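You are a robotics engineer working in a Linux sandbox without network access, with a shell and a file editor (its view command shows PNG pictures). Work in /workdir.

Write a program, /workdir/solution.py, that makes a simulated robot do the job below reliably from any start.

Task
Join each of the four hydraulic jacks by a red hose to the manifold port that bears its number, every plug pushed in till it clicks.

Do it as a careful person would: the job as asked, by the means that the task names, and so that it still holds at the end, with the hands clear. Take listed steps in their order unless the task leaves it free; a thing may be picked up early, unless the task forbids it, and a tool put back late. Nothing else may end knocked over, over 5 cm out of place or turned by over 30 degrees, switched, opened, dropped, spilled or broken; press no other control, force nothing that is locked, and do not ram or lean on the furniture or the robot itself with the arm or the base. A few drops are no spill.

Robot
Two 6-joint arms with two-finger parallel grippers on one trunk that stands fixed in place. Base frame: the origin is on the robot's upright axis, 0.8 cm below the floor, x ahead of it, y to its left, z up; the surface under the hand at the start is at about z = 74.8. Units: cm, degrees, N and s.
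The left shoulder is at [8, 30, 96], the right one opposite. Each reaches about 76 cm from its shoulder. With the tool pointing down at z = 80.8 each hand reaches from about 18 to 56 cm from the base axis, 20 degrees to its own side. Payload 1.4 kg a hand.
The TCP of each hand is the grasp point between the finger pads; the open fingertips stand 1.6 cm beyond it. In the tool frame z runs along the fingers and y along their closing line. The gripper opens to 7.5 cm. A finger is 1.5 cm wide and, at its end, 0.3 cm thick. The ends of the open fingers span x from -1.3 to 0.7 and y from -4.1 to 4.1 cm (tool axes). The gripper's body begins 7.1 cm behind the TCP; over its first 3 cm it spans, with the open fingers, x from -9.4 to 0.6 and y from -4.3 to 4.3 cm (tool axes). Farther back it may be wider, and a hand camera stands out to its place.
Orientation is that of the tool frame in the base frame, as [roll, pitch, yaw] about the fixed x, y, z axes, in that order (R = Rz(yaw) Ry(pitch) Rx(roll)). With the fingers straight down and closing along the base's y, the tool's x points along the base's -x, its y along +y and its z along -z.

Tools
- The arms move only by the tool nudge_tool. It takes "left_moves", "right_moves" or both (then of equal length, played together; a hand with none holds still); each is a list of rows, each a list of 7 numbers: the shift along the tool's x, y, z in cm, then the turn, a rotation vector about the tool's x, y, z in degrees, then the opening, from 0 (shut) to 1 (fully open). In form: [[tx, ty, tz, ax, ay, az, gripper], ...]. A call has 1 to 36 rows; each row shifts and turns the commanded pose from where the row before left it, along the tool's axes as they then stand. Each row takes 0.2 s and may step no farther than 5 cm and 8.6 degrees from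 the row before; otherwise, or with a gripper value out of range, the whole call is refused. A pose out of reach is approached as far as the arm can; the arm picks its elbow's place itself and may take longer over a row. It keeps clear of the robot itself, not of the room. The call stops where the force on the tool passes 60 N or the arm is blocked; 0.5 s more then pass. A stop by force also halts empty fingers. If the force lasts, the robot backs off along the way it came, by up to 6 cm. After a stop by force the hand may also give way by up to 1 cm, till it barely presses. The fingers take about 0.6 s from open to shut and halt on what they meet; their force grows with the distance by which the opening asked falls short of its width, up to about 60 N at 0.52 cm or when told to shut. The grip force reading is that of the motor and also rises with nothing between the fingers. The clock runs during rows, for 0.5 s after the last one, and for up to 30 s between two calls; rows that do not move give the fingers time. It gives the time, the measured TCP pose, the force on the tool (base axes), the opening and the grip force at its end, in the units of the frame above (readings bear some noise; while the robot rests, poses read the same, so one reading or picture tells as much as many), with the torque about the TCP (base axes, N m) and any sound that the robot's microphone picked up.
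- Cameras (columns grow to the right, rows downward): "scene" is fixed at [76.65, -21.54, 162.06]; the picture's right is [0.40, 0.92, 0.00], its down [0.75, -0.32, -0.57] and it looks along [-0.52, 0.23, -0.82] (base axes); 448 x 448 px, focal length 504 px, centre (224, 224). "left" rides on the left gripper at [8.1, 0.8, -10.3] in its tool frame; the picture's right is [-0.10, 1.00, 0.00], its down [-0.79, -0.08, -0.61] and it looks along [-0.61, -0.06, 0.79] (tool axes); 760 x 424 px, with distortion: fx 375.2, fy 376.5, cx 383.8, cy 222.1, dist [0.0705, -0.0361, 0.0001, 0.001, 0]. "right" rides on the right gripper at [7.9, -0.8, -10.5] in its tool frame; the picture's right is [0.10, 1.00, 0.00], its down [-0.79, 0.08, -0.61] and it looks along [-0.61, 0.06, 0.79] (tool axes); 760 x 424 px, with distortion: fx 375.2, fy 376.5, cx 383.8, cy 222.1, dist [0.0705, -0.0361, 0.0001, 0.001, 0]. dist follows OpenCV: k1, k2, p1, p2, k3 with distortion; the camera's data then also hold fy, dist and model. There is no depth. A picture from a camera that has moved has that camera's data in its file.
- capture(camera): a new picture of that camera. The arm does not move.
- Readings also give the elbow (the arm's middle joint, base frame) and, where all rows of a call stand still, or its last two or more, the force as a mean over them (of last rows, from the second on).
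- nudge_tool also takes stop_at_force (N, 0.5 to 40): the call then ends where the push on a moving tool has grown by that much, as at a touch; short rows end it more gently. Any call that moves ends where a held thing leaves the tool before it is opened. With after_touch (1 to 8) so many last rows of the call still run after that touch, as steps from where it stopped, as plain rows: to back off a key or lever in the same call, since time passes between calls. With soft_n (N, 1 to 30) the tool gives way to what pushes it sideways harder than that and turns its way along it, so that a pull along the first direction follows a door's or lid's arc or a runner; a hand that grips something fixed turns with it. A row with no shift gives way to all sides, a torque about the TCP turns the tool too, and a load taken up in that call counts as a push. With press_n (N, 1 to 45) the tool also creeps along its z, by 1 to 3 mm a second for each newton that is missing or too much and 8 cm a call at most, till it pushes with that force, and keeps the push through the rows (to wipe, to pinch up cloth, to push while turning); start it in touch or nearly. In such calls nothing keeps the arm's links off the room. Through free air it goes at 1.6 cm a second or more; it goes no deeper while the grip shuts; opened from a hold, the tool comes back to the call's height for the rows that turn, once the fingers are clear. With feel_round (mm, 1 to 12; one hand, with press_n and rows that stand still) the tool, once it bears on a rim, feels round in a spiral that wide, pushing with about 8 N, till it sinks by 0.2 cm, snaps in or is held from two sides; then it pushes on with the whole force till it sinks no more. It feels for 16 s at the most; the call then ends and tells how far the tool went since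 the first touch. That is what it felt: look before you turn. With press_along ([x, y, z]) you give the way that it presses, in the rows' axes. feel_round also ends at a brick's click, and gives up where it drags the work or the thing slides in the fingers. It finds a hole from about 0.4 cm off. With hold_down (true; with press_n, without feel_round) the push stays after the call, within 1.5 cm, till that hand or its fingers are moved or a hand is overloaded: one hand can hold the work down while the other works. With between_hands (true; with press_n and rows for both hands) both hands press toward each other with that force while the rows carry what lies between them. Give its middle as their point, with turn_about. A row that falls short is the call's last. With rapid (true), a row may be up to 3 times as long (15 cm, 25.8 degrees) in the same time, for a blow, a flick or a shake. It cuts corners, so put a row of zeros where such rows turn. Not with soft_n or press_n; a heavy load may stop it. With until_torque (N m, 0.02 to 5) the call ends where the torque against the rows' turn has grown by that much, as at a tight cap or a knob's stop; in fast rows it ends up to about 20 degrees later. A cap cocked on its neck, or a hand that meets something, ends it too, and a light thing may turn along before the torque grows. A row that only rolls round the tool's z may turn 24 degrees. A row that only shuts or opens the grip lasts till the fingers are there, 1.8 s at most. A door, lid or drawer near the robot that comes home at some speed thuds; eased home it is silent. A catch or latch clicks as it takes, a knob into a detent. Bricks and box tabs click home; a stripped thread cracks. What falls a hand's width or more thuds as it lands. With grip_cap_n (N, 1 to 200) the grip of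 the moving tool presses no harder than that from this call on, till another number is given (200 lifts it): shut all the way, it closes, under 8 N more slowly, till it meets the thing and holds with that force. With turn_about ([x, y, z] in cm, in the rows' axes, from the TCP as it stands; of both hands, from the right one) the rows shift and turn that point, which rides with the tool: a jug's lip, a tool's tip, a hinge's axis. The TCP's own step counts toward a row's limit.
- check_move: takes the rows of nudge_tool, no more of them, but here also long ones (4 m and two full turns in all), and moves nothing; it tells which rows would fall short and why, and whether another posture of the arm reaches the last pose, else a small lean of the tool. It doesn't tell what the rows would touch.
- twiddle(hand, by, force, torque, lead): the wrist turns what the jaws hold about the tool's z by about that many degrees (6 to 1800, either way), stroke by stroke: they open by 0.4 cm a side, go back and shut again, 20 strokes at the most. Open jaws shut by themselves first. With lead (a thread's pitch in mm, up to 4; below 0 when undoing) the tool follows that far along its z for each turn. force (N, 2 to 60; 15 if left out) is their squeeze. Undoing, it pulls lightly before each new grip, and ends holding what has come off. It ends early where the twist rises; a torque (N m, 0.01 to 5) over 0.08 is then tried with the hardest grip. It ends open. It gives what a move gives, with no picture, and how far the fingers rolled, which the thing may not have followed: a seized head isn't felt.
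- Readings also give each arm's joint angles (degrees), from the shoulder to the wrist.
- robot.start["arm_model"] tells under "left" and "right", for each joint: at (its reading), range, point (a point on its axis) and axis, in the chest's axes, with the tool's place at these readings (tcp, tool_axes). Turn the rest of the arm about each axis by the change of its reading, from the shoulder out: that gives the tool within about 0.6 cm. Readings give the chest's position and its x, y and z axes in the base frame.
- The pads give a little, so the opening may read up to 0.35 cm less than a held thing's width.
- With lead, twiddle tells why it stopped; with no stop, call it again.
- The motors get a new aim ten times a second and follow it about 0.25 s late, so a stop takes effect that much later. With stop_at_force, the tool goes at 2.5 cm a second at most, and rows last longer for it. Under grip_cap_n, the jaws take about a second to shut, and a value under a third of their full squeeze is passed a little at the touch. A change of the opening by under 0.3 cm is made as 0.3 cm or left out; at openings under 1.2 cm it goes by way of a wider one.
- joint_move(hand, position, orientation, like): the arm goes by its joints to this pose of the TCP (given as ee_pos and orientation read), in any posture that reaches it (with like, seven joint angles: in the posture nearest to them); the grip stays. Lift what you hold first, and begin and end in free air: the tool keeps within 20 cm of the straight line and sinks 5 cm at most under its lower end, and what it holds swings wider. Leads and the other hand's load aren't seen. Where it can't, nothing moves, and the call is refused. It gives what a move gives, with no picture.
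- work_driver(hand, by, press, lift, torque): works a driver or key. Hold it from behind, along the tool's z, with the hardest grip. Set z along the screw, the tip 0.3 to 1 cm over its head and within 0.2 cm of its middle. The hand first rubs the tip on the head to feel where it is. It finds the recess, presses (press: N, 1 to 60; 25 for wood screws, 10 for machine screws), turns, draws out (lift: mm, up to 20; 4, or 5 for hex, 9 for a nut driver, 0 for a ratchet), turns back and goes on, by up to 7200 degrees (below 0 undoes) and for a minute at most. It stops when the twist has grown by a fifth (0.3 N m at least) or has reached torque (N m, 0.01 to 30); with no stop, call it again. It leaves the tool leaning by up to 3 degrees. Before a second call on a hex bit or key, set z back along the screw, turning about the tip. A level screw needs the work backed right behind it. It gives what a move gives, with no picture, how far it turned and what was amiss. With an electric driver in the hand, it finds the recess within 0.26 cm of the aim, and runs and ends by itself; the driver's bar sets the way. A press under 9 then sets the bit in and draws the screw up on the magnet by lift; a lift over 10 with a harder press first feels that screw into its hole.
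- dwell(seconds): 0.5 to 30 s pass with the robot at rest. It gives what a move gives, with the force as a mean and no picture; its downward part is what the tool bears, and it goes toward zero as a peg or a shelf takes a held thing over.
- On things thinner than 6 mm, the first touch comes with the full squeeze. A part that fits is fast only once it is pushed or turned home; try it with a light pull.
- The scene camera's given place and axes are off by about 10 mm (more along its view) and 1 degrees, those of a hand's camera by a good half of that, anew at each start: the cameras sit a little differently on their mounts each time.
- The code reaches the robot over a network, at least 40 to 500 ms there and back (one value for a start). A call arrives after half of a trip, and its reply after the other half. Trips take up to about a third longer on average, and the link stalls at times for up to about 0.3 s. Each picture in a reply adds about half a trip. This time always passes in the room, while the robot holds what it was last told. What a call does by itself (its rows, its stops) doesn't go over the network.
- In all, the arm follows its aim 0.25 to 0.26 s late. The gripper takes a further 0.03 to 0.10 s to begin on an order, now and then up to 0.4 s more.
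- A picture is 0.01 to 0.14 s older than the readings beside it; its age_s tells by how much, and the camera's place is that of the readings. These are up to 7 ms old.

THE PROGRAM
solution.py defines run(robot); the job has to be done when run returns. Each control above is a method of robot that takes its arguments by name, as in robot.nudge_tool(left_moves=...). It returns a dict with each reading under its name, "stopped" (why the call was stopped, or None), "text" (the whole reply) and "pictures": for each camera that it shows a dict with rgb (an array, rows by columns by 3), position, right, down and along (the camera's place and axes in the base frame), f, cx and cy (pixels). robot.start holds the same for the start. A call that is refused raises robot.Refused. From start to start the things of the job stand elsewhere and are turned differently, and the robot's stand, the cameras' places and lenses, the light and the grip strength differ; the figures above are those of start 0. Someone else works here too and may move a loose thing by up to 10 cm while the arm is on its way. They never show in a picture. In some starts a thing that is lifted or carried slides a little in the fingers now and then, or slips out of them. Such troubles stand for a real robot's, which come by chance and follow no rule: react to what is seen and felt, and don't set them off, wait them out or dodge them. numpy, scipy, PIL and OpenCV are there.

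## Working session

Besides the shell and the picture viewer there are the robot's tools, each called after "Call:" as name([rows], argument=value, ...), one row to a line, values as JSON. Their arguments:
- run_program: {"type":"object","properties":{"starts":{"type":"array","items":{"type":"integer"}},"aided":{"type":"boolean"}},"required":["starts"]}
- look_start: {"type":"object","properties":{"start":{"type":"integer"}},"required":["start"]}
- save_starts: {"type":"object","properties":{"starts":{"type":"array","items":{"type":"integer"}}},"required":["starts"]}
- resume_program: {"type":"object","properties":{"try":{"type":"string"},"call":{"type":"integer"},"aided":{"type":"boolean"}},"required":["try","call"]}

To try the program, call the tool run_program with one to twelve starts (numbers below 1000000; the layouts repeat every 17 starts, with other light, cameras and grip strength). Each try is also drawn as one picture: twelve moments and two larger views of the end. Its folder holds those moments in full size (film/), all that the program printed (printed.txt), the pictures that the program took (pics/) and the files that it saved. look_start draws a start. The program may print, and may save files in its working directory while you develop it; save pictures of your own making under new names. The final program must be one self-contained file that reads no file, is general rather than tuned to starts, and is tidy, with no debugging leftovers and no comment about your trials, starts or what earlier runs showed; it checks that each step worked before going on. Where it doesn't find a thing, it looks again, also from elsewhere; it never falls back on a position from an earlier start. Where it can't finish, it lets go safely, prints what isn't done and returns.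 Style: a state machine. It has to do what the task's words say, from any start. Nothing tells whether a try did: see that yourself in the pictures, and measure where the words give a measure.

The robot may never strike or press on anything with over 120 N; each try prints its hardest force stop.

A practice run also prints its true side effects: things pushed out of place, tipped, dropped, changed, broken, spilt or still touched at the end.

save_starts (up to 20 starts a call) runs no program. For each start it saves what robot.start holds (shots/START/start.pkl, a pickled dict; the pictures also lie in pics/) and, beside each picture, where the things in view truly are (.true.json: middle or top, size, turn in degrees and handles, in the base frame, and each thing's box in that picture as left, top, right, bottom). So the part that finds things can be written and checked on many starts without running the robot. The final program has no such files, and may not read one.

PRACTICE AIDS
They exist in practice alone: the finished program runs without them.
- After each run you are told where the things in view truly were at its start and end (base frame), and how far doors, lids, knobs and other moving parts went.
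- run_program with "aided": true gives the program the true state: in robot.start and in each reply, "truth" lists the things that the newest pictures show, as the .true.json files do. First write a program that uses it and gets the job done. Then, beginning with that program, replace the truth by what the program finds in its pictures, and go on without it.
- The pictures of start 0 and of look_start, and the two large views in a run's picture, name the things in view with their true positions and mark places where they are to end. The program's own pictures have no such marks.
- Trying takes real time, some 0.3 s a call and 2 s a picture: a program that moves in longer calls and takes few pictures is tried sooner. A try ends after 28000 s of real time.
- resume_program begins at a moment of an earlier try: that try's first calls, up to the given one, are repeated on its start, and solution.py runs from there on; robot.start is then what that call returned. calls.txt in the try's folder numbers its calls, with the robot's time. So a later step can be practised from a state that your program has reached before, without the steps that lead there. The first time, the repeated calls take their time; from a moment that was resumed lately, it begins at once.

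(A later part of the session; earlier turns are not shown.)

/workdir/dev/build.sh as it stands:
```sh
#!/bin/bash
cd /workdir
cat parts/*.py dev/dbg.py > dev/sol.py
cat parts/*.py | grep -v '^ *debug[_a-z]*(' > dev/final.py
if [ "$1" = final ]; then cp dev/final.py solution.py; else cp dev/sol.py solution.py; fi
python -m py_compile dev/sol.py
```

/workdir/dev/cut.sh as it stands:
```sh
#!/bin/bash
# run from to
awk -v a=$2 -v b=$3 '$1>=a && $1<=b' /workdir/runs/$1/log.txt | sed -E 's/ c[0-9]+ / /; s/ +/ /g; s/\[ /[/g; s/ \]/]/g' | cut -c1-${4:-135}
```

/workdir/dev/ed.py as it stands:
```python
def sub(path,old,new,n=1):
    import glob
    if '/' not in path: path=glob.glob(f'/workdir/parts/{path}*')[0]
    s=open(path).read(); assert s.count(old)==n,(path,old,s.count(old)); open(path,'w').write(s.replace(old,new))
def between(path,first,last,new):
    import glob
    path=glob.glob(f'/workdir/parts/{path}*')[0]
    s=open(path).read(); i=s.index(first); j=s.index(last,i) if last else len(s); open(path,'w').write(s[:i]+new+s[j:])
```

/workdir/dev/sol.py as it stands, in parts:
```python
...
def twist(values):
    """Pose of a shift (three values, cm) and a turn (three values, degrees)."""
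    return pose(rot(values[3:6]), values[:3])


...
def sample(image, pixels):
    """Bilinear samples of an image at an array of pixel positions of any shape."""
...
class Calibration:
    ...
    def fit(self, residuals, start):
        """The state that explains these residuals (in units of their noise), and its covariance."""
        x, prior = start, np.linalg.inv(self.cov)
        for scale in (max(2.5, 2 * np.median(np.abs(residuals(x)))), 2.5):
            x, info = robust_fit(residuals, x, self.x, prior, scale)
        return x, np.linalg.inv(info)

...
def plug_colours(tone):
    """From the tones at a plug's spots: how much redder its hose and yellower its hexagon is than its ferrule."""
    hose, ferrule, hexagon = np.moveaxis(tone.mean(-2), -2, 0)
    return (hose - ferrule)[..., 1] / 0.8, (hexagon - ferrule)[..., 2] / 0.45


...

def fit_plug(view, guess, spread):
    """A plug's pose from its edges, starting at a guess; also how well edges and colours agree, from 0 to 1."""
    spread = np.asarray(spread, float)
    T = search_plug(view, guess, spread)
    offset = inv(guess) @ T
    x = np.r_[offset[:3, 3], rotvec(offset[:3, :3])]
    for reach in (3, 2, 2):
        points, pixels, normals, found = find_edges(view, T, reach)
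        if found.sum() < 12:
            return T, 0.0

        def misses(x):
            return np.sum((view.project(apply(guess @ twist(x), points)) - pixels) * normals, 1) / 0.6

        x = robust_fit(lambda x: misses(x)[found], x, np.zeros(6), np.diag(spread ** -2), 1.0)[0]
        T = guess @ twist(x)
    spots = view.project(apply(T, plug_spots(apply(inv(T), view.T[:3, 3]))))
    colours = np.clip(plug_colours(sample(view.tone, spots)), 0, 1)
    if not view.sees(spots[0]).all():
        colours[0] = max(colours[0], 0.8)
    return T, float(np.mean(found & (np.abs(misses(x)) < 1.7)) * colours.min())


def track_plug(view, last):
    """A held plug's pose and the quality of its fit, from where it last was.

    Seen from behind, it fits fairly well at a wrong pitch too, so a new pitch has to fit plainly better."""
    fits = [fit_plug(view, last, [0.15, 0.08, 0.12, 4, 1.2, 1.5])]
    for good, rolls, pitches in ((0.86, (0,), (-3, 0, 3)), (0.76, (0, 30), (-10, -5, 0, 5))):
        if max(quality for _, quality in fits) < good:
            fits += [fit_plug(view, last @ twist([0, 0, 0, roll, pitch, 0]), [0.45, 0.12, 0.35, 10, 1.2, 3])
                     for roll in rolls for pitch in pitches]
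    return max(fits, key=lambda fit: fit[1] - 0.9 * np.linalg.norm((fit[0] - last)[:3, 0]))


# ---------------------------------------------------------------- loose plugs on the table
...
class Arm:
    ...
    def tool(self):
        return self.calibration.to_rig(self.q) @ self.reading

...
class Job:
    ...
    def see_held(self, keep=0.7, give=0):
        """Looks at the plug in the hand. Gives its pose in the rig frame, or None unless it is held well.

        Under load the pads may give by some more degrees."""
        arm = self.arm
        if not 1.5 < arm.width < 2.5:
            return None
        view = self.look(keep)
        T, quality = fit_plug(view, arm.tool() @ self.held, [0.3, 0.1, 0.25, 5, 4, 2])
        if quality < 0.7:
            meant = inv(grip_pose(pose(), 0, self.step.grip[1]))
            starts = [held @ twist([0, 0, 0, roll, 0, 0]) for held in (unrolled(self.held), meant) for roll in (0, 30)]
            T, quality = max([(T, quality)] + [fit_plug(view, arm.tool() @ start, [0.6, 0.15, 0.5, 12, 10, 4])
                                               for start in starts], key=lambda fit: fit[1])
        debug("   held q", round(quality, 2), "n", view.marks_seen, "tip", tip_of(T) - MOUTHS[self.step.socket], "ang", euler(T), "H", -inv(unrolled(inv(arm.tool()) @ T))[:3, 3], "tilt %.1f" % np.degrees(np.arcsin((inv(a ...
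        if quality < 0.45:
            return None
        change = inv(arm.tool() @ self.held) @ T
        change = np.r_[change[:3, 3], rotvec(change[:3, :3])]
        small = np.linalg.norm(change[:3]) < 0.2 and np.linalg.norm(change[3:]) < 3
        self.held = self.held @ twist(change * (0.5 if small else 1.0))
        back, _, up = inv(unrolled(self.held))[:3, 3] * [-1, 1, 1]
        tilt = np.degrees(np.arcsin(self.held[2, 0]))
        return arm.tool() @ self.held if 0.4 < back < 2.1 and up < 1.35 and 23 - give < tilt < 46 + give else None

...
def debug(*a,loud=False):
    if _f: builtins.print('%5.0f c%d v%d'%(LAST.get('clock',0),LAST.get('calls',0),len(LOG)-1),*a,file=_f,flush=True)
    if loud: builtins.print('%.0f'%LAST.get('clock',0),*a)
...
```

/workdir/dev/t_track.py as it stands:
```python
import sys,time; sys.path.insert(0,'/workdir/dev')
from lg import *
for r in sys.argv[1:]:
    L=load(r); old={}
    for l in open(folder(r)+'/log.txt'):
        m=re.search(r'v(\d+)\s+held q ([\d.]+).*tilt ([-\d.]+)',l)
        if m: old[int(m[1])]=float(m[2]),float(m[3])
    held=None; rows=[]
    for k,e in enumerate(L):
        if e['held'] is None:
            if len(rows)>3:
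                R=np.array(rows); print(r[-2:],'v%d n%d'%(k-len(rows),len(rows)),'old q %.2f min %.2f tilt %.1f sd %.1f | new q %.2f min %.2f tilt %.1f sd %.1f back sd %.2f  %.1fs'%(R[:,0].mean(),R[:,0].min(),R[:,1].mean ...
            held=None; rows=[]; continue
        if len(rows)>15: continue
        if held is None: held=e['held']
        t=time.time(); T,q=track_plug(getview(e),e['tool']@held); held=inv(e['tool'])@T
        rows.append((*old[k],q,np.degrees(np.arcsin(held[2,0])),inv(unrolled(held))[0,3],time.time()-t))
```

View /workdir/v/show.png

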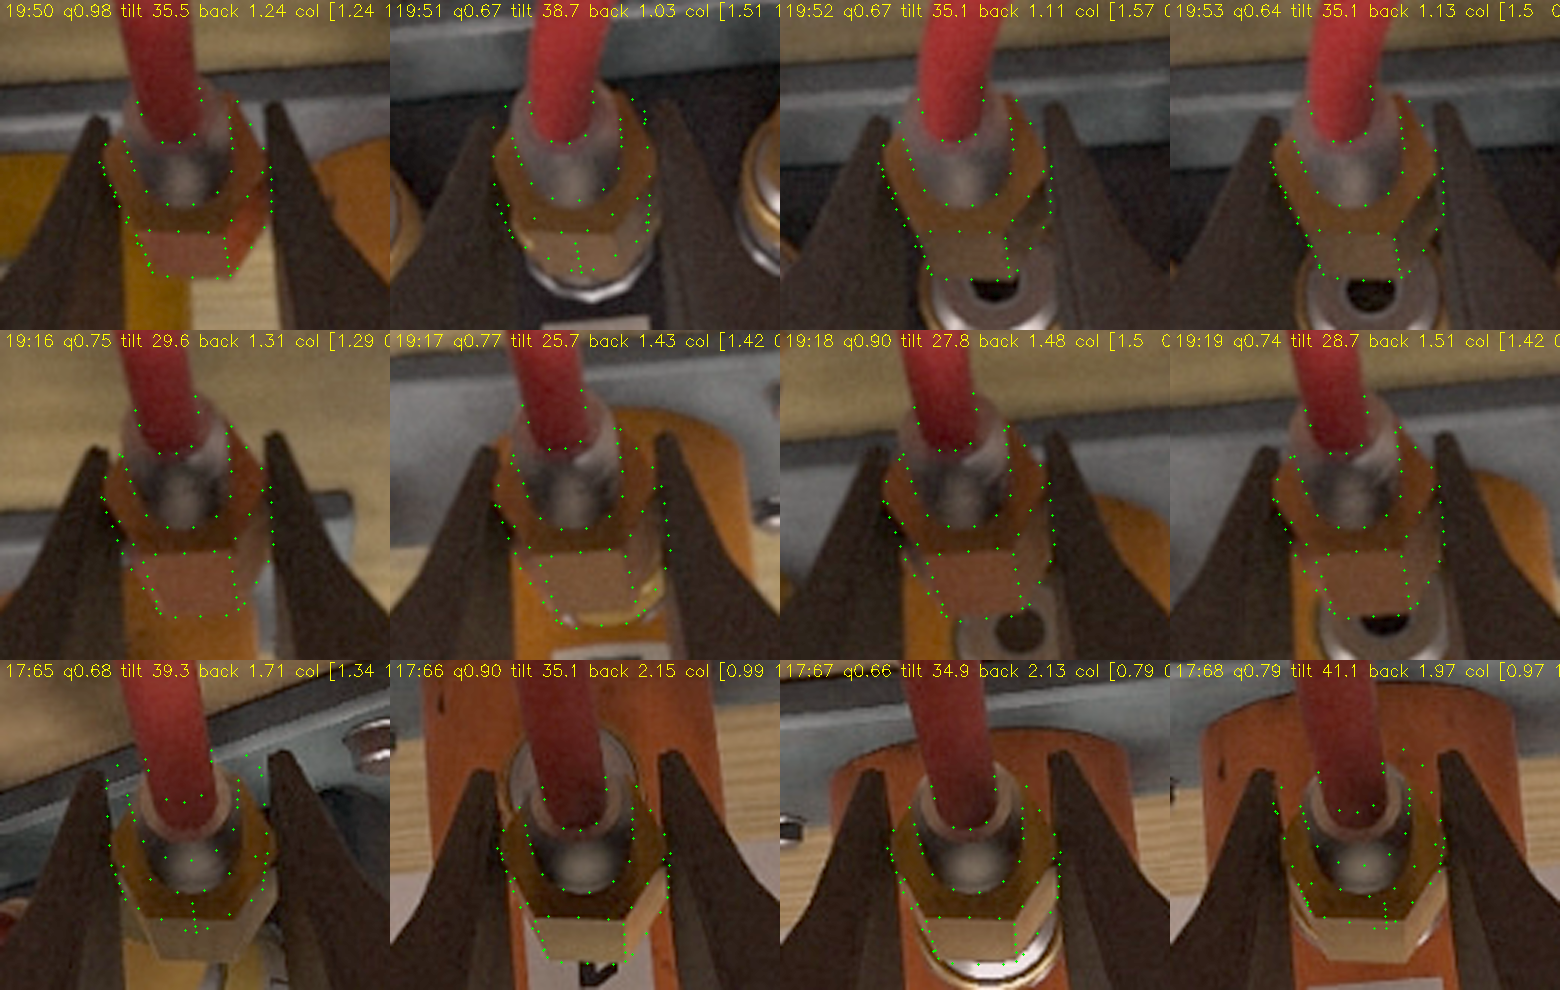

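```bash
cd /workdir && cat > dev/e4.py <<'EOF'
from ed import *
between('d_plug','def track_plug',None,'''def track_plug(view, last):
    """A held plug's pose and the quality of its fit, from where it last was.

    Seen from behind, it fits fairly well at a wrong pitch too, so a new pose has to fit plainly better."""
    fits = [fit_plug(view, last, [0.15, 0.08, 0.12, 4, 1.2, 1.5], 0.55)]
    near = [[0, 0, 0, 0, pitch, 0] for pitch in (-3, 0, 3)]
    far = [[x, 0, 0, roll, pitch, 0] for x in (-0.5, 0.5) for roll in (0, 30) for pitch in (-8, 0, 5)]
    for good, starts in ((0.88, near), (0.78, far)):
        if max(quality for _, quality in fits) < good:
            fits += [fit_plug(view, last @ twist(start), [0.4, 0.12, 0.35, 8, 1.2, 3], 0.55) for start in starts]
    return max(fits, key=lambda fit: fit[1] - np.linalg.norm(fit[0] - last, axis=0) @ [0.8, 0.2, 0, 0.08])
''')
sub('d_plug','''def fit_plug(view, guess, spread):
    """A plug's pose from its edges, starting at a guess; also how well edges and colours agree, from 0 to 1."""''','''def fit_plug(view, guess, spread, vivid=1.0):
    """A plug's pose from its edges, starting at a guess; also how well edges and colours agree, from 0 to 1.

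    vivid is the share of their usual contrast from which the colours agree fully."""''')
sub('d_plug','colours = np.clip(plug_colours(sample(view.tone, spots)), 0, 1)','colours = np.clip(plug_colours(sample(view.tone, spots)), 0, vivid) / vivid')
between('h_job','        T, quality = fit_plug(view, arm.tool() @ self.held, [0.3','        debug("   held q"','''        T, quality = track_plug(view, arm.tool() @ self.held)
''')
sub('h_job','if quality < 0.45:','if quality < 0.55:')
sub('h_job','23 - give < tilt < 46 + give','22 - give < tilt < 41 + give')
EOF
cd dev && python e4.py && cd .. && bash dev/build.sh && export OMP_NUM_THREADS=1; ls runs | grep ^023 | xargs -P2 -n1 python dev/t_track.py | sort -V > /tmp/tr.txt; wc -l /tmp/tr.txt; awk '$12>1.3 || $22>1.0 || $18<0.78' /tmp/tr.txt; awk '{a+=$12;b+=$22}END{print a/NR,b/NR}' /tmp/tr.txt
```

```text
99 /tmp/tr.txt
17 v66 n16 old q 0.72 min 0.59 tilt 43.3 sd 2.5 | new q 0.83 min 0.52 tilt 35.0 sd 0.5 back sd 0.18  0.5s
18 v17 n14 old q 0.89 min 0.83 tilt 29.9 sd 0.5 | new q 0.88 min 0.77 tilt 29.8 sd 0.7 back sd 0.07  0.2s
19 v112 n12 old q 0.89 min 0.78 tilt 28.0 sd 1.3 | new q 0.91 min 0.86 tilt 28.4 sd 1.1 back sd 0.06  0.1s
19 v128 n11 old q 0.83 min 0.72 tilt 28.4 sd 1.2 | new q 0.88 min 0.82 tilt 28.2 sd 1.1 back sd 0.07  0.2s
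19 v144 n12 old q 0.84 min 0.74 tilt 28.3 sd 1.3 | new q 0.86 min 0.81 tilt 28.7 sd 1.1 back sd 0.08  0.3s
23 v178 n10 old q 0.70 min 0.58 tilt 38.3 sd 4.4 | new q 0.90 min 0.85 tilt 35.0 sd 0.4 back sd 0.12  0.2s
23 v194 n13 old q 0.73 min 0.57 tilt 27.0 sd 1.1 | new q 0.90 min 0.83 tilt 27.2 sd 1.5 back sd 0.12  0.1s
25 v62 n12 old q 0.85 min 0.70 tilt 37.6 sd 3.2 | new q 0.89 min 0.80 tilt 36.4 sd 0.4 back sd 0.06  0.2s
25 v138 n5 old q 0.85 min 0.66 tilt 39.7 sd 4.4 | new q 0.94 min 0.91 tilt 36.0 sd 0.3 back sd 0.10  0.1s
26 v69 n12 old q 0.93 min 0.89 tilt 30.7 sd 1.9 | new q 0.90 min 0.83 tilt 30.7 sd 1.9 back sd 0.15  0.2s
26 v87 n13 old q 0.88 min 0.78 tilt 28.9 sd 1.4 | new q 0.87 min 0.83 tilt 29.9 sd 0.9 back sd 0.11  0.3s
27 v202 n4 old q 0.77 min 0.68 tilt 40.7 sd 4.5 | new q 0.92 min 0.89 tilt 36.1 sd 0.1 back sd 0.03  0.1s
31 v60 n14 old q 0.91 min 0.85 tilt 28.5 sd 0.9 | new q 0.90 min 0.87 tilt 28.9 sd 1.1 back sd 0.11  0.2s
31 v154 n16 old q 0.71 min 0.68 tilt 43.1 sd 2.0 | new q 0.89 min 0.81 tilt 35.6 sd 0.5 back sd 0.08  0.1s
33 v33 n10 old q 0.84 min 0.73 tilt 32.6 sd 4.9 | new q 0.90 min 0.83 tilt 29.6 sd 0.7 back sd 0.10  0.2s
33 v85 n16 old q 0.85 min 0.70 tilt 33.1 sd 5.1 | new q 0.89 min 0.83 tilt 30.0 sd 0.6 back sd 0.10  0.2s
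0.938384 0.576768
```

```bash
cd /workdir && for a in "18 318 333" "20 217 256" "24 228 242" "25 196 209" "26 180 194" "27 378 411"; do set -- $a; echo "-- $1"; bash dev/cut.sh 023_start$1 $2 $3 | grep "held\|push\|MISS" | sed -E 's/ trim.*//; s/ H .*//; s/held //; s/ kept.*//; s/^ *[0-9]+ //' | awk '/push [0-9]/{p=$3 $4; next}{print p, $0; p=""}' | sed -n '/== push/,/MISS/p' | cut -c1-75; done
```

```text
-- 18
 v61 == push right 4
 v62 q 0.85 n 5 tip [-0.08 0.18 -0.03] ang [-3.82 0.29 0.25]
 v63 q 0.91 n 4 tip [-0.04 0.14 -0.48] ang [-3.27 1.06 0.62]
 v64 q 0.87 n 4 tip [-0.09 0.05 -0.38] ang [-3.9 1.31 0.21]
3() v65 q 0.94 n 5 tip [-0.07 0.02 -0.31] ang [-3.42 0.71 0.17]
7() v66 q 0.91 n 5 tip [-0.08 0.01 -0.27] ang [-3.37 0.32 -0.2]
 v66 MISS 4
-- 20
 v39 == push left 3
 v40 q 0.77 n 7 tip [0.01 -0.1 -0.22] ang [6.62 0.67 -0.42]
 v41 q 0.89 n 7 tip [0.03 -0.05 -0.27] ang [7.73 0.95 -0.05]
 v42 q 0.89 n 7 tip [0.05 0.01 -0.36] ang [6.35 0.63 -0.2]
3() v43 q 0.88 n 7 tip [0.06 0.02 -0.39] ang [6.69 0.98 -0.29]
7() v44 q 0.88 n 7 tip [0.06 0.04 -0.38] ang [7.05 0.92 0.02]
 v44 MISS 3
 v51 == push left 3
 v52 q 0.93 n 7 tip [0.21 -0.07 0.11] ang [6.33 0.23 0.1]
 v53 q 0.88 n 7 tip [0.28 -0.05 0.04] ang [7. 0.66 -0.35]
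3() v54 q 0.94 n 7 tip [0.36 -0.06 0.06] ang [6.59 0.26 -0.43]
7() v55 q 0.85 n 7 tip [0.5 -0.04 0.06] ang [7.16 0.25 0.11]
11() v56 q 0.82 n 6 tip [1.25 0.04 0.12] ang [-0.23 -4.28 1.18]
15() v57 q 0.79 n 6 tip [1.39 -0.04 0.02] ang [6.22 -1.41 -0.53]
 v57 MISS 3
-- 24
 v50 == push right 4
 v51 q 0.91 n 5 tip [-0.01 -0.15 -0.33] ang [-6.2 0.89 0.09]
 v52 q 0.94 n 5 tip [-0.08 -0.17 -0.41] ang [-5.4 1.65 0.22]
 v53 q 0.96 n 5 tip [-0.05 -0.15 -0.48] ang [-5.36 0.78 -0.1]
3() v54 q 0.94 n 5 tip [-0.02 -0.12 -0.52] ang [-5.63 0.87 0.13]
7() v55 q 0.96 n 5 tip [0.02 -0.14 -0.5] ang [-6.11 0.31 -0.09]
 v55 MISS 4
-- 25
-- 26
 v42 == push right 4
 v43 q 0.89 n 7 tip [-0.18 0.48 0.07] ang [0.76 0.64 0.41]
 v44 q 0.9 n 7 tip [-0.17 0.3 -0.2] ang [0.51 0.86 0.95]
 v45 q 0.93 n 6 tip [-0.09 -0.12 -0.56] ang [-0.85 1.14 0.45]
3() v46 q 0.89 n 6 tip [-0.05 -0.16 -0.7] ang [-0.78 0.17 -0.22]
7() v47 q 0.98 n 6 tip [-0.07 -0.17 -0.65] ang [-0.13 0.15 -0.12]
 v47 MISS 4
-- 27
 v110 == push left 5
 v111 q 0.96 n 6 tip [-0. -0.24 -0.17] ang [-0.25 -0.1 -0.84]
 v112 q 0.96 n 6 tip [-0.07 -0.04 -0.32] ang [-0.37 1.27 -0.2]
 v113 q 0.94 n 6 tip [-0.04 0.12 -0.41] ang [-0.08 0.9 -0.24]
3() v114 q 0.96 n 6 tip [-0.1 0.13 -0.39] ang [-0.01 1.11 -0.15]
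7() v115 q 0.94 n 6 tip [-0.09 0.17 -0.43] ang [0.14 0.34 0.01]
 v115 MISS 5
 v125 == push left 5
 v126 q 0.9 n 6 tip [-0.02 -0.4 -0.11] ang [-0.83 0.15 -0.86]
 v127 q 0.92 n 6 tip [-0.06 -0.14 -0.26] ang [-0.27 1.07 -0.25]
 v128 q 0.98 n 6 tip [-0.12 0. -0.26] ang [0.51 1.57 -0.18]
3() v129 q 0.92 n 6 tip [-0.08 0.01 -0.32] ang [0.46 1.07 -0.04]
7() v130 q 0.94 n 6 tip [-0.05 0.08 -0.37] ang [-0.01 0.07 -0.05]
 v130 MISS 5
```

```bash
cd /workdir && ls && wc -l parts/*.py && cat parts/h_job.py
```

```text
dev
old
parts
pics
runs
shots
solution.py
start0
v
  126 parts/a_geometry.py
  160 parts/b_rig.py
  170 parts/c_model.py
  162 parts/d_plug.py
   77 parts/e_survey.py
  237 parts/f_hose.py
  160 parts/g_arm.py
  243 parts/g_space.py
  474 parts/h_job.py
 1809 total


# ---------------------------------------------------------------- the job

CARRY_Z = 3.3
# Places to survey from: x, y to the arm's own side and z in the base frame, and the hand's tilt.
STATIONS = (([21, 14, 99], -3), ([33, 24, 96], 0), ([33, 2, 95], 2))
PUSHES = (3, 7, 11, 15, 19)  # the steady push grows by these steps (N)
SHOVES = ((28,), (34,), (33, 33), (39, 39), (45, 45))  # then come short shoves, a force for each row
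AIMS = 0.13 * np.array([(0, 0), (0, 0), (0, -1), (0, 1), (1, 0), (-1, 0)])  # beside the bore's middle, miss by miss
TUG = 14  # the pull (N) that a plug has to stand if it seems home without a click
MOST_SETBACKS = 14


class Stuck(Exception):
    """The job cannot be finished."""


def unrolled(held):
    """A held plug's pose in the tool frame without its roll."""
    up = unit(np.cross(held[:3, 0], EY))
    return pose(np.c_[held[:3, 0], np.cross(up, held[:3, 0]), up], held[:3, 3])


def straightening(plug):
    """The turn that lays a plug's axis along x."""
    return np.degrees(np.cross(plug[:3, 0], EX))


class Job:
    """The state machine: each state is a method that gives the next one."""

    def __init__(self, robot):
        self.robot = robot
        self.arms = [Arm(robot, side) for side in ("left", "right")]
        self.number, self.partner = {}, {}  # by socket: its number, and the other socket with that number
        self.seated = set()
        self.layout = self.step = self.pull = None  # the table as last seen, the step in hand, the drag planned for it
        self.plug = self.held = None  # the plug's pose on the table, and in the tool frame while it is held
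        self.failures, self.drags, self.lays = (collections.Counter() for _ in range(3))  # by socket
        self.shunned = []  # places where the fingers did not get hold of a hose
        self.setbacks = self.misses = 0

    def run(self):
        state = self.locate
        try:
            while state is not None:
                debug_state(self, state)
                state = state()
        except (Stuck, self.robot.Refused) as trouble:
            self.give_up(trouble)

    # ---- helpers

    def use(self, arm):
        for other in self.arms:
            if other is not arm:
                other.park()
        self.arm = arm
        return arm

    def look(self, keep=0.0):
        return self.arm.place(self.arm.capture(), self.seated, keep, self.held)

    def setback(self, what, state):
        debug("SETBACK", what, loud=True)
        self.setbacks += 1
        if self.setbacks > MOST_SETBACKS:
            raise Stuck(what)
        return state

    def failure(self, what):
        self.failures[self.step.socket] += 1
        return self.setback(what, self.survey)

    def see_lying(self, near):
        """Looks at the chosen plug; near tells that it has just been seen from close by. Tells whether it shows."""
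        view = self.look(0.7 * near)
        T, quality = fit_plug(view, self.plug, [0.3, 0.3, 0.2, 8, 4, 3] if near else [0.6, 0.6, 0.3, 10, 6, 7])
        if quality < 0.7:
            T, quality = max([(T, quality)] + find_plugs(view, self.plug[:2, 3], (2.5, 2.5)), key=lambda fit: fit[1])
        debug("   lying q", round(quality, 2), view.marks_seen, T[:3, 3], euler(T))
        shows = quality > 0.66 and plug_gap(T, self.plug) < 2.5 and T[2, 3] > PLUG_Z - 0.6
        if shows:
            self.plug = T
        return shows

    def come_over(self, hand_for, width):
        """Steers the open fingers by sight to above a pose that goes with the plug's. Tells whether it was seen."""
        arm = self.arm
        arm.opening = width / FULL_WIDTH
        stands = [shifted(hand_for(self.plug), 3.5 * EZ - EX)]
        stands += [shifted(grip_pose(self.plug, *way), 9 * EZ - 2 * EX) for way in ((0, 5), (35, 15), (-35, 15))]
        for stand in stands:
            if arm.room(stand) > 2 and rig_distance(apply(stand, hand_points(width))) > 0.3:
                arm.travel(shifted(stand, (CRUISE_Z - 2 - stand[2, 3]) * EZ))
                arm.move(stand, step=2)
                if self.see_lying(False):
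                    break
        else:
            return False
        if stand is not stands[0]:
            arm.move(shifted(hand_for(self.plug), 7 * EZ - EX))
        for _ in range(4):
            arm.move(shifted(hand_for(self.plug), 2.6 * EZ), step=1.5)
            self.see_lying(True)
            miss = (hand_for(self.plug) - arm.tool())[:2, 3]
            debug("   miss", miss)
            if np.linalg.norm(miss) < 0.45 and abs(miss @ self.plug[:2, 1]) < 0.2:
                break
        return True

    def lower(self, goal):
        """Lowers the hand slowly, but not on against something in the way. Tells whether it got near enough."""
        arm = self.arm
        for above, near in ((0.5, 0), (0, 0.32), (0, 0.4), (0, 0.4)):
            aim = shifted(goal, above * EZ)
            moved = arm.move(aim, step=0.7)
            debug("   down", (arm.tool() - aim)[:3, 3])
            if not moved or arm.distance(aim) < near or (arm.tool() - aim)[2, 3] > 0.8:
                break
        return np.linalg.norm((arm.tool() - goal)[:3, 3] / [1, 1, 0.7]) < 1

    def insertion_pose(self, depth, offset=(0, 0)):
        """The hand's pose with the tip of the held plug at a depth in its socket."""
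        return pose(None, MOUTHS[self.step.socket] + [depth - NIPPLE_END, *offset]) @ inv(unrolled(self.held))

    def see_held(self, keep=0.7, give=0):
        """Looks at the plug in the hand. Gives its pose in the rig frame, or None unless it is held well.

        Under load the pads may give by some more degrees."""
        arm = self.arm
        if not 1.5 < arm.width < 2.5:
            return None
        view = self.look(keep)
        T, quality = track_plug(view, arm.tool() @ self.held)
        debug("   held q", round(quality, 2), "n", view.marks_seen, "tip", tip_of(T) - MOUTHS[self.step.socket], "ang", euler(T), "H", -inv(unrolled(inv(arm.tool()) @ T))[:3, 3], "tilt %.1f" % np.degrees(np.arcsin((inv(arm.tool()) @ T)[2, 0])), "w", arm.width)
        if quality < 0.55:
            return None
        change = inv(arm.tool() @ self.held) @ T
        change = np.r_[change[:3, 3], rotvec(change[:3, :3])]
        small = np.linalg.norm(change[:3]) < 0.2 and np.linalg.norm(change[3:]) < 3
        self.held = self.held @ twist(change * (0.5 if small else 1.0))
        back, _, up = inv(unrolled(self.held))[:3, 3] * [-1, 1, 1]
        tilt = np.degrees(np.arcsin(self.held[2, 0]))
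        return arm.tool() @ self.held if 0.4 < back < 2.1 and up < 1.35 and 22 - give < tilt < 41 + give else None

    def see_depth(self, keep):
        """How deep the held plug's tip is in its socket; minus infinity if it is not held well or not in line."""
        plug = self.see_held(keep, 6)
        in_line = plug is not None and np.linalg.norm((tip_of(plug) - MOUTHS[self.step.socket])[1:]) < 0.8
        return tip_of(plug)[0] if in_line else -np.inf

    def press(self, forces, axes, lag):
        """Presses the held plug along its socket with these forces in turn. Tells whether the arm kept it up."""
        arm = self.arm
        tip = MOUTHS[self.step.socket] + (tip_of(arm.tool() @ self.held)[0] + 0.3) * EX
        goal = pose(axes, tip - axes @ tip_of(self.held))
        commands = [arm.loaded(goal, lag, tip, force) for force in forces]
        return arm.play(commands, 14.9, 25.7, rapid=True) if forces[0] > forces[-1] else arm.play(commands)

    def ease(self, first, last, lag):
        """Takes the force on the held plug down from one value to another, where it stands."""
        arm = self.arm
        tip = tip_of(arm.tool() @ self.held)
        arm.play([arm.loaded(arm.tool(), lag, tip, force) for force in [*range(first - 4, last, -4), last, last]])

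    def let_go(self, width=GRIP_WIDTH + 0.3):
        """Opens the fingers and draws them off, up and back."""
        arm = self.arm
        arm.grip(width / FULL_WIDTH)
        self.held = None
        arm.move(shifted(arm.tool(), [-0.3, 0, 3]), shifted(arm.tool(), [-2, 0, 7]), step=2)

    def put_down(self, spot):
        """Lays what the hand holds on the table."""
        arm = self.arm
        goal = shifted(grip_pose(spot, 0, min(self.step.grip[1], 30)), [-3 * (arm.width < 1.5), 0, 0.25])
        arm.travel(shifted(goal, (CARRY_Z - goal[2, 3]) * EZ), CARRY_Z, step=2.5)
        arm.move(shifted(goal, 2 * EZ), step=1.5)
        self.lower(goal)
        self.let_go()
        self.layout.note_move([self.plug], [spot])

    def check_seats(self, view, sockets):
        """Strikes off the sockets that a view shows empty or with the plug short of home. Gives those it can't tell."""
        unknown = set()
        for socket in sockets:
            T, quality = socket_plug(view, socket)
            debug("   seated", socket, "q", round(quality, 2), view.marks_seen, tip_of(T) - MOUTHS[socket], euler(T), bore_shows(view, socket))
            if tip_of(T)[0] < SEATED_DEPTH - 0.4 if quality > 0.65 else bore_shows(view, socket):
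                self.seated.discard(socket)
            elif quality <= 0.65:
                unknown.add(socket)
        return unknown

    # ---- states

    def locate(self):
        """Finds the rig from each hand's camera, calibrates the arms on it and reads the numbers."""
        votes = np.zeros((8, 4))
        for arm in self.arms[::-1]:
            self.use(arm)
            arm.opening = 1.0
            for position in ([25, 22, 99], [30, 10, 95], [35, 25, 93]):
                arm.move(arm.from_base(position, 0))
                if arm.calibration.observe_fingers(arm.capture(), arm.seat, arm.width):
                    break
            views = [self.find_rig(arm)]
            for position, tilt, yaw in (([-22, 22, 19], 5, -15), ([-10, 16, 9], 25, -25), ([-10, 14, 7], 30, 15)):
                goal = pose(hand_axes(tilt, arm.sign * yaw), np.multiply(position, [1, arm.sign, 1]))
                if arm.room(goal) > 5:
                    arm.move(goal)
                    view = arm.capture_past_fingers()
                    views.append(arm.place(view, self.seated, first=search_rig(view) if len(views) < 2 else None))
            for view in views:
                for socket, scores in view.numbers.items():
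                    votes[socket] += scores - scores.min()
            debug("calib", [v.marks_seen for v in views], arm.calibration.x[:18])
        if (votes.max(1) == 0).any():
            return self.setback("not all numbers could be read", self.locate)
        jacks, ports = (group[linear_sum_assignment(-votes[group].T)[1]].tolist()
                        for group in (np.flatnonzero(IS_JACK), np.flatnonzero(~IS_JACK)))
        self.number = dict(zip(jacks + ports, [1, 2, 3, 4] * 2))
        self.partner = dict(zip(jacks + ports, ports + jacks))
        debug("partners", jacks, ports)
        return self.survey

    def find_rig(self, arm):
        fresh = arm.calibration
        for position, tilt in (([30, 8, 100], 10), ([28, 18, 101], 12), ([28, 0, 100], 8), ([24, 8, 104], 16)):
            arm.move(arm.from_base(position, tilt))
            view = arm.capture_past_fingers()
            marks = search_rig(view)
            if marks is not None:
                arm.calibration = copy.deepcopy(fresh)
                if arm.place(view, self.seated, first=marks).marks_seen >= 8:
                    return view
                arm.calibration = fresh
        raise Stuck("the jacks and the manifold were not found")

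    def survey(self):
        """Finds the loose plugs and follows their hoses, from as many places as it takes to be sure."""
        if len(self.seated) == 8 or any(arm.pops for arm in self.arms):
            return self.inspect
        sightings = []
        aside = np.random.default_rng(self.setbacks).uniform(-3, 3, 3) * [1, 1, 0] * (self.setbacks > 0)
        arms = sorted(self.arms, key=lambda arm: arm is not self.arm)
        for (position, tilt), arm in itertools.product(STATIONS, arms):
            self.use(arm).opening = 1.0 if arm.opening > 0.2 else 0.0
            arm.travel(arm.from_base(position + aside, tilt))
            view = arm.place(arm.capture_past_fingers(), self.seated)
            hanging = [socket_plug(view, socket) for socket in self.failures if socket not in self.seated]
            found = distinct(find_plugs(view) + [fit for fit in hanging if fit[1] > 0.72])
            view.hose_cost = hose_map(view, [T for T, _ in found] + [seated_pose(socket) for socket in self.seated])
            sightings.append((view, found))
            layout = Layout(sightings, self.seated, self.partner, self.layout)
            debug("survey", arm.side, view.marks_seen, "missing", layout.missing, "surplus", layout.surplus, "sure", [int(layout.sure(i)) for i in range(len(layout.ends))], [round(c - layout.ranked[0][0]) for c, _ in layout.ranked[1:3]])
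            enough = len(sightings) > 1 or self.layout is not None
            if enough and not layout.missing and all(all(hose.sure) for hose in layout.hoses):
                break
        debug_layout(layout, sightings)
        self.layout = layout
        if layout.surplus > 0 and self.seated:
            return self.inspect
        return self.choose

    def choose(self):
        """Picks the next plug and its socket, and whether the plug has to be pulled clear first."""
        if any(None not in hose.sockets and self.partner[hose.sockets[0]] != hose.sockets[1] for hose in self.layout.hoses):
            return self.setback("a hose seems to join different numbers", self.survey)
        planner = Planner(self.layout.hoses, self.partner, self.arms)
        steps = [step for step in planner.options(planner.hoses) if step.hose.sure[step.end] is not None]
        steps.sort(key=lambda step: (not step.hose.sure[step.end], step.cost + 6 * self.failures[step.socket]
                                     + 10 * self.lays[step.socket] * (step.spot is not None)))
        debug("options", [(s.socket, s.arm.side[0] + 'P' * (s.spot is not None), round(s.cost), round(s.trouble), s.grip) for s in steps[:12]])
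        for step in steps:
            self.step, self.plug, self.misses = step, step.hose.plugs[step.end], 0
            drags, allowed = self.drags[step.socket], step.trouble < BARRED and step.hose.sure[step.end]
            debug("chose", self.plug[:3, 3], round(heading(self.plug)), "for", step.socket, step.grip, round(step.trouble), step.spot is not None and step.spot[:2, 3])
            if not allowed or (step.trouble >= CROWDED and drags < 2) or self.failures[step.socket] > 2 * drags + 1:
                self.pull = plan_drag(self.layout.hoses, step.hose, step.end, self.arms, min(3 + 2 * drags, 8), self.shunned)
                if self.pull is not None:
                    return self.drag
            if allowed:
                return self.grasp
        return self.setback("no plug can be got at", self.survey)

    def drag(self):
        """Takes a plug that is hemmed in by its ferrule or its hose, and pulls it clear."""
        arm, pinch, motion = self.pull
        seen = self.plug
        self.drags[self.step.socket] += 1
        self.use(arm)

        def hand_for(plug):
            return shifted(pinch, (plug - seen)[:3, 3] * [1, 1, 0])

        debug("drag", arm.side, pinch[:3, 3], euler(pinch), "to", (motion @ pinch)[:3, 3], euler(motion))
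        self.come_over(hand_for, PINCH_WIDTH)
        lag = arm.lag()
        if self.lower(hand_for(self.plug)):
            arm.grip(0.0, PINCH_FORCE)
            debug("   pinched", arm.width)
        if 0.25 < arm.width < (1.5 if np.linalg.norm((pinch - seen)[:2, 3]) < 4 else 0.95):
            arm.move(shifted(motion @ hand_for(self.plug), 0.5 * EZ), step=0.8, lag=lag)
            self.layout.note_move([seen], [motion @ seen])
        else:
            self.shunned.append(pinch[:3, 3])
        self.let_go(PINCH_WIDTH)
        return self.setback("a plug could not be pulled clear", self.survey)

    def grasp(self):
        """Takes the plug by its hexagon, draws it away from the rig and lifts it."""
        step = self.step
        arm, width = self.use(step.arm), grip_width(step.grip[0])
        if not self.come_over(lambda plug: grip_pose(plug, *step.grip), width):
            return self.failure("the plug is no longer where it was")
        goal, lag = grip_pose(self.plug, *step.grip), arm.lag()
        balls = clutter(self.layout.hoses, step.hose, step.end)
        if Room([shifted(goal, -0.2 * EX)], width - 0.4).trouble(balls)[0] >= BARRED:
            return self.failure("there is no room for the fingers")
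        if not self.lower(goal):
            self.let_go(width)
            return self.failure("the fingers did not get down to the plug")
        arm.grip(0.0)
        self.held = inv(grip_pose(pose(), 0, step.grip[1])) @ twist([-0.25, 0, 0, 30 * (arm.width < 1.93), 0, 0])
        out = shifted(goal, way_out(self.plug, np.vstack(balls[:2])))
        arm.move(shifted(out, 0.4 * EZ), shifted(out, 3.5 * EZ), step=1.2, lag=lag)
        debug("   lifted", (arm.tool() - out)[:3, 3] - 3.5 * EZ, arm.width)
        if arm.width < 0.9 or (arm.tool() - out)[2, 3] < 2.1:
            return self.recover
        if step.spot is not None or step.grip[1] == UPRIGHT or not can_push(arm, step.socket):
            return self.lay
        return self.recover if self.see_held(0.5) is None else self.carry

    def lay(self):
        """Lays the plug ready for later, or where it can be taken in a better grip or by the other arm."""
        step = self.step
        arms = [arm for arm in self.arms if arm is step.arm or not can_push(step.arm, step.socket)]
        self.put_down(free_spot(self.layout.hoses, step.hose, step.end, arms) if step.spot is None else step.spot)
        self.lays[step.socket] += 1
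        return self.survey if self.lays[step.socket] < 3 else self.setback("a plug does not stay where it is laid", self.survey)

    def carry(self):
        """Brings the plug before its socket. It swings past it to push a loose other end out of the way."""
        arm, step = self.arm, self.step
        stops = [self.insertion_pose(-2.5, (0, 2.5))]
        swing = min(8 - step.hose.gap(1 - step.end, seated_pose(step.socket)), 4.5)
        if len(step.hose.loose_ends()) == 2 and swing > 2:
            stops.insert(0, self.insertion_pose(-3.5, ((2 * step.end - 1) * swing, 2.5)))
        for stop in stops:
            if arm.room(stop) > 3:
                arm.travel(stop, CARRY_Z, step=2.5)
                debug("   carried", (arm.tool() - stop)[:3, 3])
                if arm.width < 1.5 or arm.distance(stop) > 3:
                    return self.recover
        return self.recover if self.see_held(0.0) is None else self.align

    def align(self):
        """Steers the tip by sight onto the socket's axis, till it stands just before the bore."""
        offset = AIMS[self.misses]
        for depth in (-1.7, -0.9) + (-0.4,) * 6:
            self.arm.move(self.insertion_pose(depth, offset), step=1)
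            plug = self.see_held()
            if plug is None:
                return self.recover
            tip = tip_of(plug) - MOUTHS[self.step.socket]
            if tip[0] > -0.7 and np.linalg.norm(tip[1:] - offset) < 0.11 and np.linalg.norm(straightening(plug)) < 2:
                break
        return self.push if np.linalg.norm(tip[1:]) < 0.6 else self.recover

    def push(self):
        """Slides the tip into the bore, then pushes the plug straight in, harder and harder, till it clicks."""
        arm = self.arm
        lag, clicks, unloaded = arm.lag(), arm.clicks, copy.deepcopy(arm.calibration)
        for aim in (0.35, 0.5, 0.5):
            arm.move(self.insertion_pose(aim, AIMS[self.misses]), step=0.4)
            depth = self.see_depth(0.7)
            if not -1 < depth < 0.25:
                break
        kept, shoves, home = 0, list(SHOVES), False
        for _ in range(len(SHOVES) * (len(PUSHES) + 1)):
            if home or not shoves or depth < (0.03 * kept - 0.15 if kept > 5 else -1):
                break
            if kept <= 0:
                axes, trim = self.insertion_pose(0)[:3, :3], np.zeros(3)
            trim = np.clip(trim + 0.6 * straightening(arm.tool() @ self.held) * (kept > 0), -7, 7)
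            force = next((force for force in PUSHES if force > kept), kept)
            shove = shoves.pop(0) if force == kept else ()
            kept = force * self.press([*shove, force, force], rot(trim) @ axes, lag)
            debug("  push", force, shove, "kept", kept, "click", arm.clicks - clicks, "trim", trim)
            debug_stat(arm.clicks > clicks, self.step.socket, force, shove, self.misses)
            home = arm.clicks > clicks
            depth = depth if home else self.see_depth(0.5)
            if not home and sum(shove) > 30 and depth > SEATED_DEPTH - 0.1:
                self.ease(kept, -TUG, lag)
                kept, depth = -TUG, self.see_depth(0.3)
                home = depth > SEATED_DEPTH - 0.15
                debug("TUG", home, loud=True)
        self.ease(kept, 0, lag)
        arm.calibration = unloaded
        return self.release if home or arm.clicks > clicks else self.withdraw

    def withdraw(self):
        """Draws a plug that did not go in back from its socket, to aim anew."""
        self.misses += 1
        debug("MISS", self.step.socket, loud=True)
        for _ in range(2):
            self.see_held(0.3)
            self.arm.move(self.insertion_pose(-1.7), step=0.6)
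        if self.see_depth(0.3) > SEATED_DEPTH - 0.15:
            return self.release
        return self.recover if self.misses == len(AIMS) or self.see_held() is None else self.align

    def release(self):
        """Lets go of the plug that has clicked, and sees that it stays."""
        socket = self.step.socket
        self.let_go()
        self.seated.add(socket)
        self.layout.note_move(self.step.hose.plugs, self.step.after.plugs)
        self.check_seats(self.look(), [socket])
        return self.survey if socket in self.seated else self.failure("the plug did not stay in")

    def recover(self):
        """After a poor grip or a slip: lays down what is still held, or opens the empty hand."""
        arm = self.arm
        if arm.width < 0.25:
            self.let_go()
            return self.failure("the plug slipped out of the fingers")
        arm.move(shifted(arm.tool(), min(0, -7 - arm.tool()[0, 3]) * EX), step=1)
        self.put_down(free_spot(self.layout.hoses, self.step.hose, self.step.end, [arm]))
        return self.failure("the plug was not held well")

    def inspect(self):
        """Looks closely at every plug that has been pushed in."""
        before, popped = set(self.seated), any(arm.pops for arm in self.arms)
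        for arm in self.arms:
            arm.pops = 0
        for pair in ({0, 1}, {2, 3}, {4, 5}, {6, 7}):
            unknown = pair & self.seated
            for aside in (0, 3, -3):
                if unknown:
                    goal = pose(hand_axes(20), [-4, SOCKET_Y[list(pair)].mean() + aside, CRUISE_Z])
                    arm = self.use(max(self.arms, key=lambda arm: min(arm.room(goal), 20) + (arm is self.arm)))
                    arm.opening = 1.0
                    arm.travel(goal)
                    unknown = self.check_seats(self.look(), unknown)
        if popped or before != self.seated:
            self.failures.update(before - self.seated)
            return self.setback("a plug has come out", self.survey)
        return self.finish if len(self.seated) == 8 else self.choose

    def finish(self):
        """Takes both hands away from the work."""
        for arm in self.arms:
            arm.park()
        print("All four jacks are joined to their ports.")

    def give_up(self, trouble):
        """Tells what is left to do, lays down what is held and takes both hands away."""
        left = [f"{'jack' if IS_JACK[socket] else 'port'} {number}"
                for socket, number in self.number.items() if socket not in self.seated]
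        print(f"Not done: {trouble}. Still without a plug: {', '.join(left) if self.number else 'all jacks and ports'}.")
        if self.held is not None:
            self.arm.move(shifted(self.arm.tool(), min(0, -7 - self.arm.tool()[0, 3]) * EX), step=1)
            self.put_down(free_spot(self.layout.hoses, self.step.hose, self.step.end, [self.arm]))
        for arm in self.arms:
            arm.park()


def run(robot):
    Job(robot).run()
```

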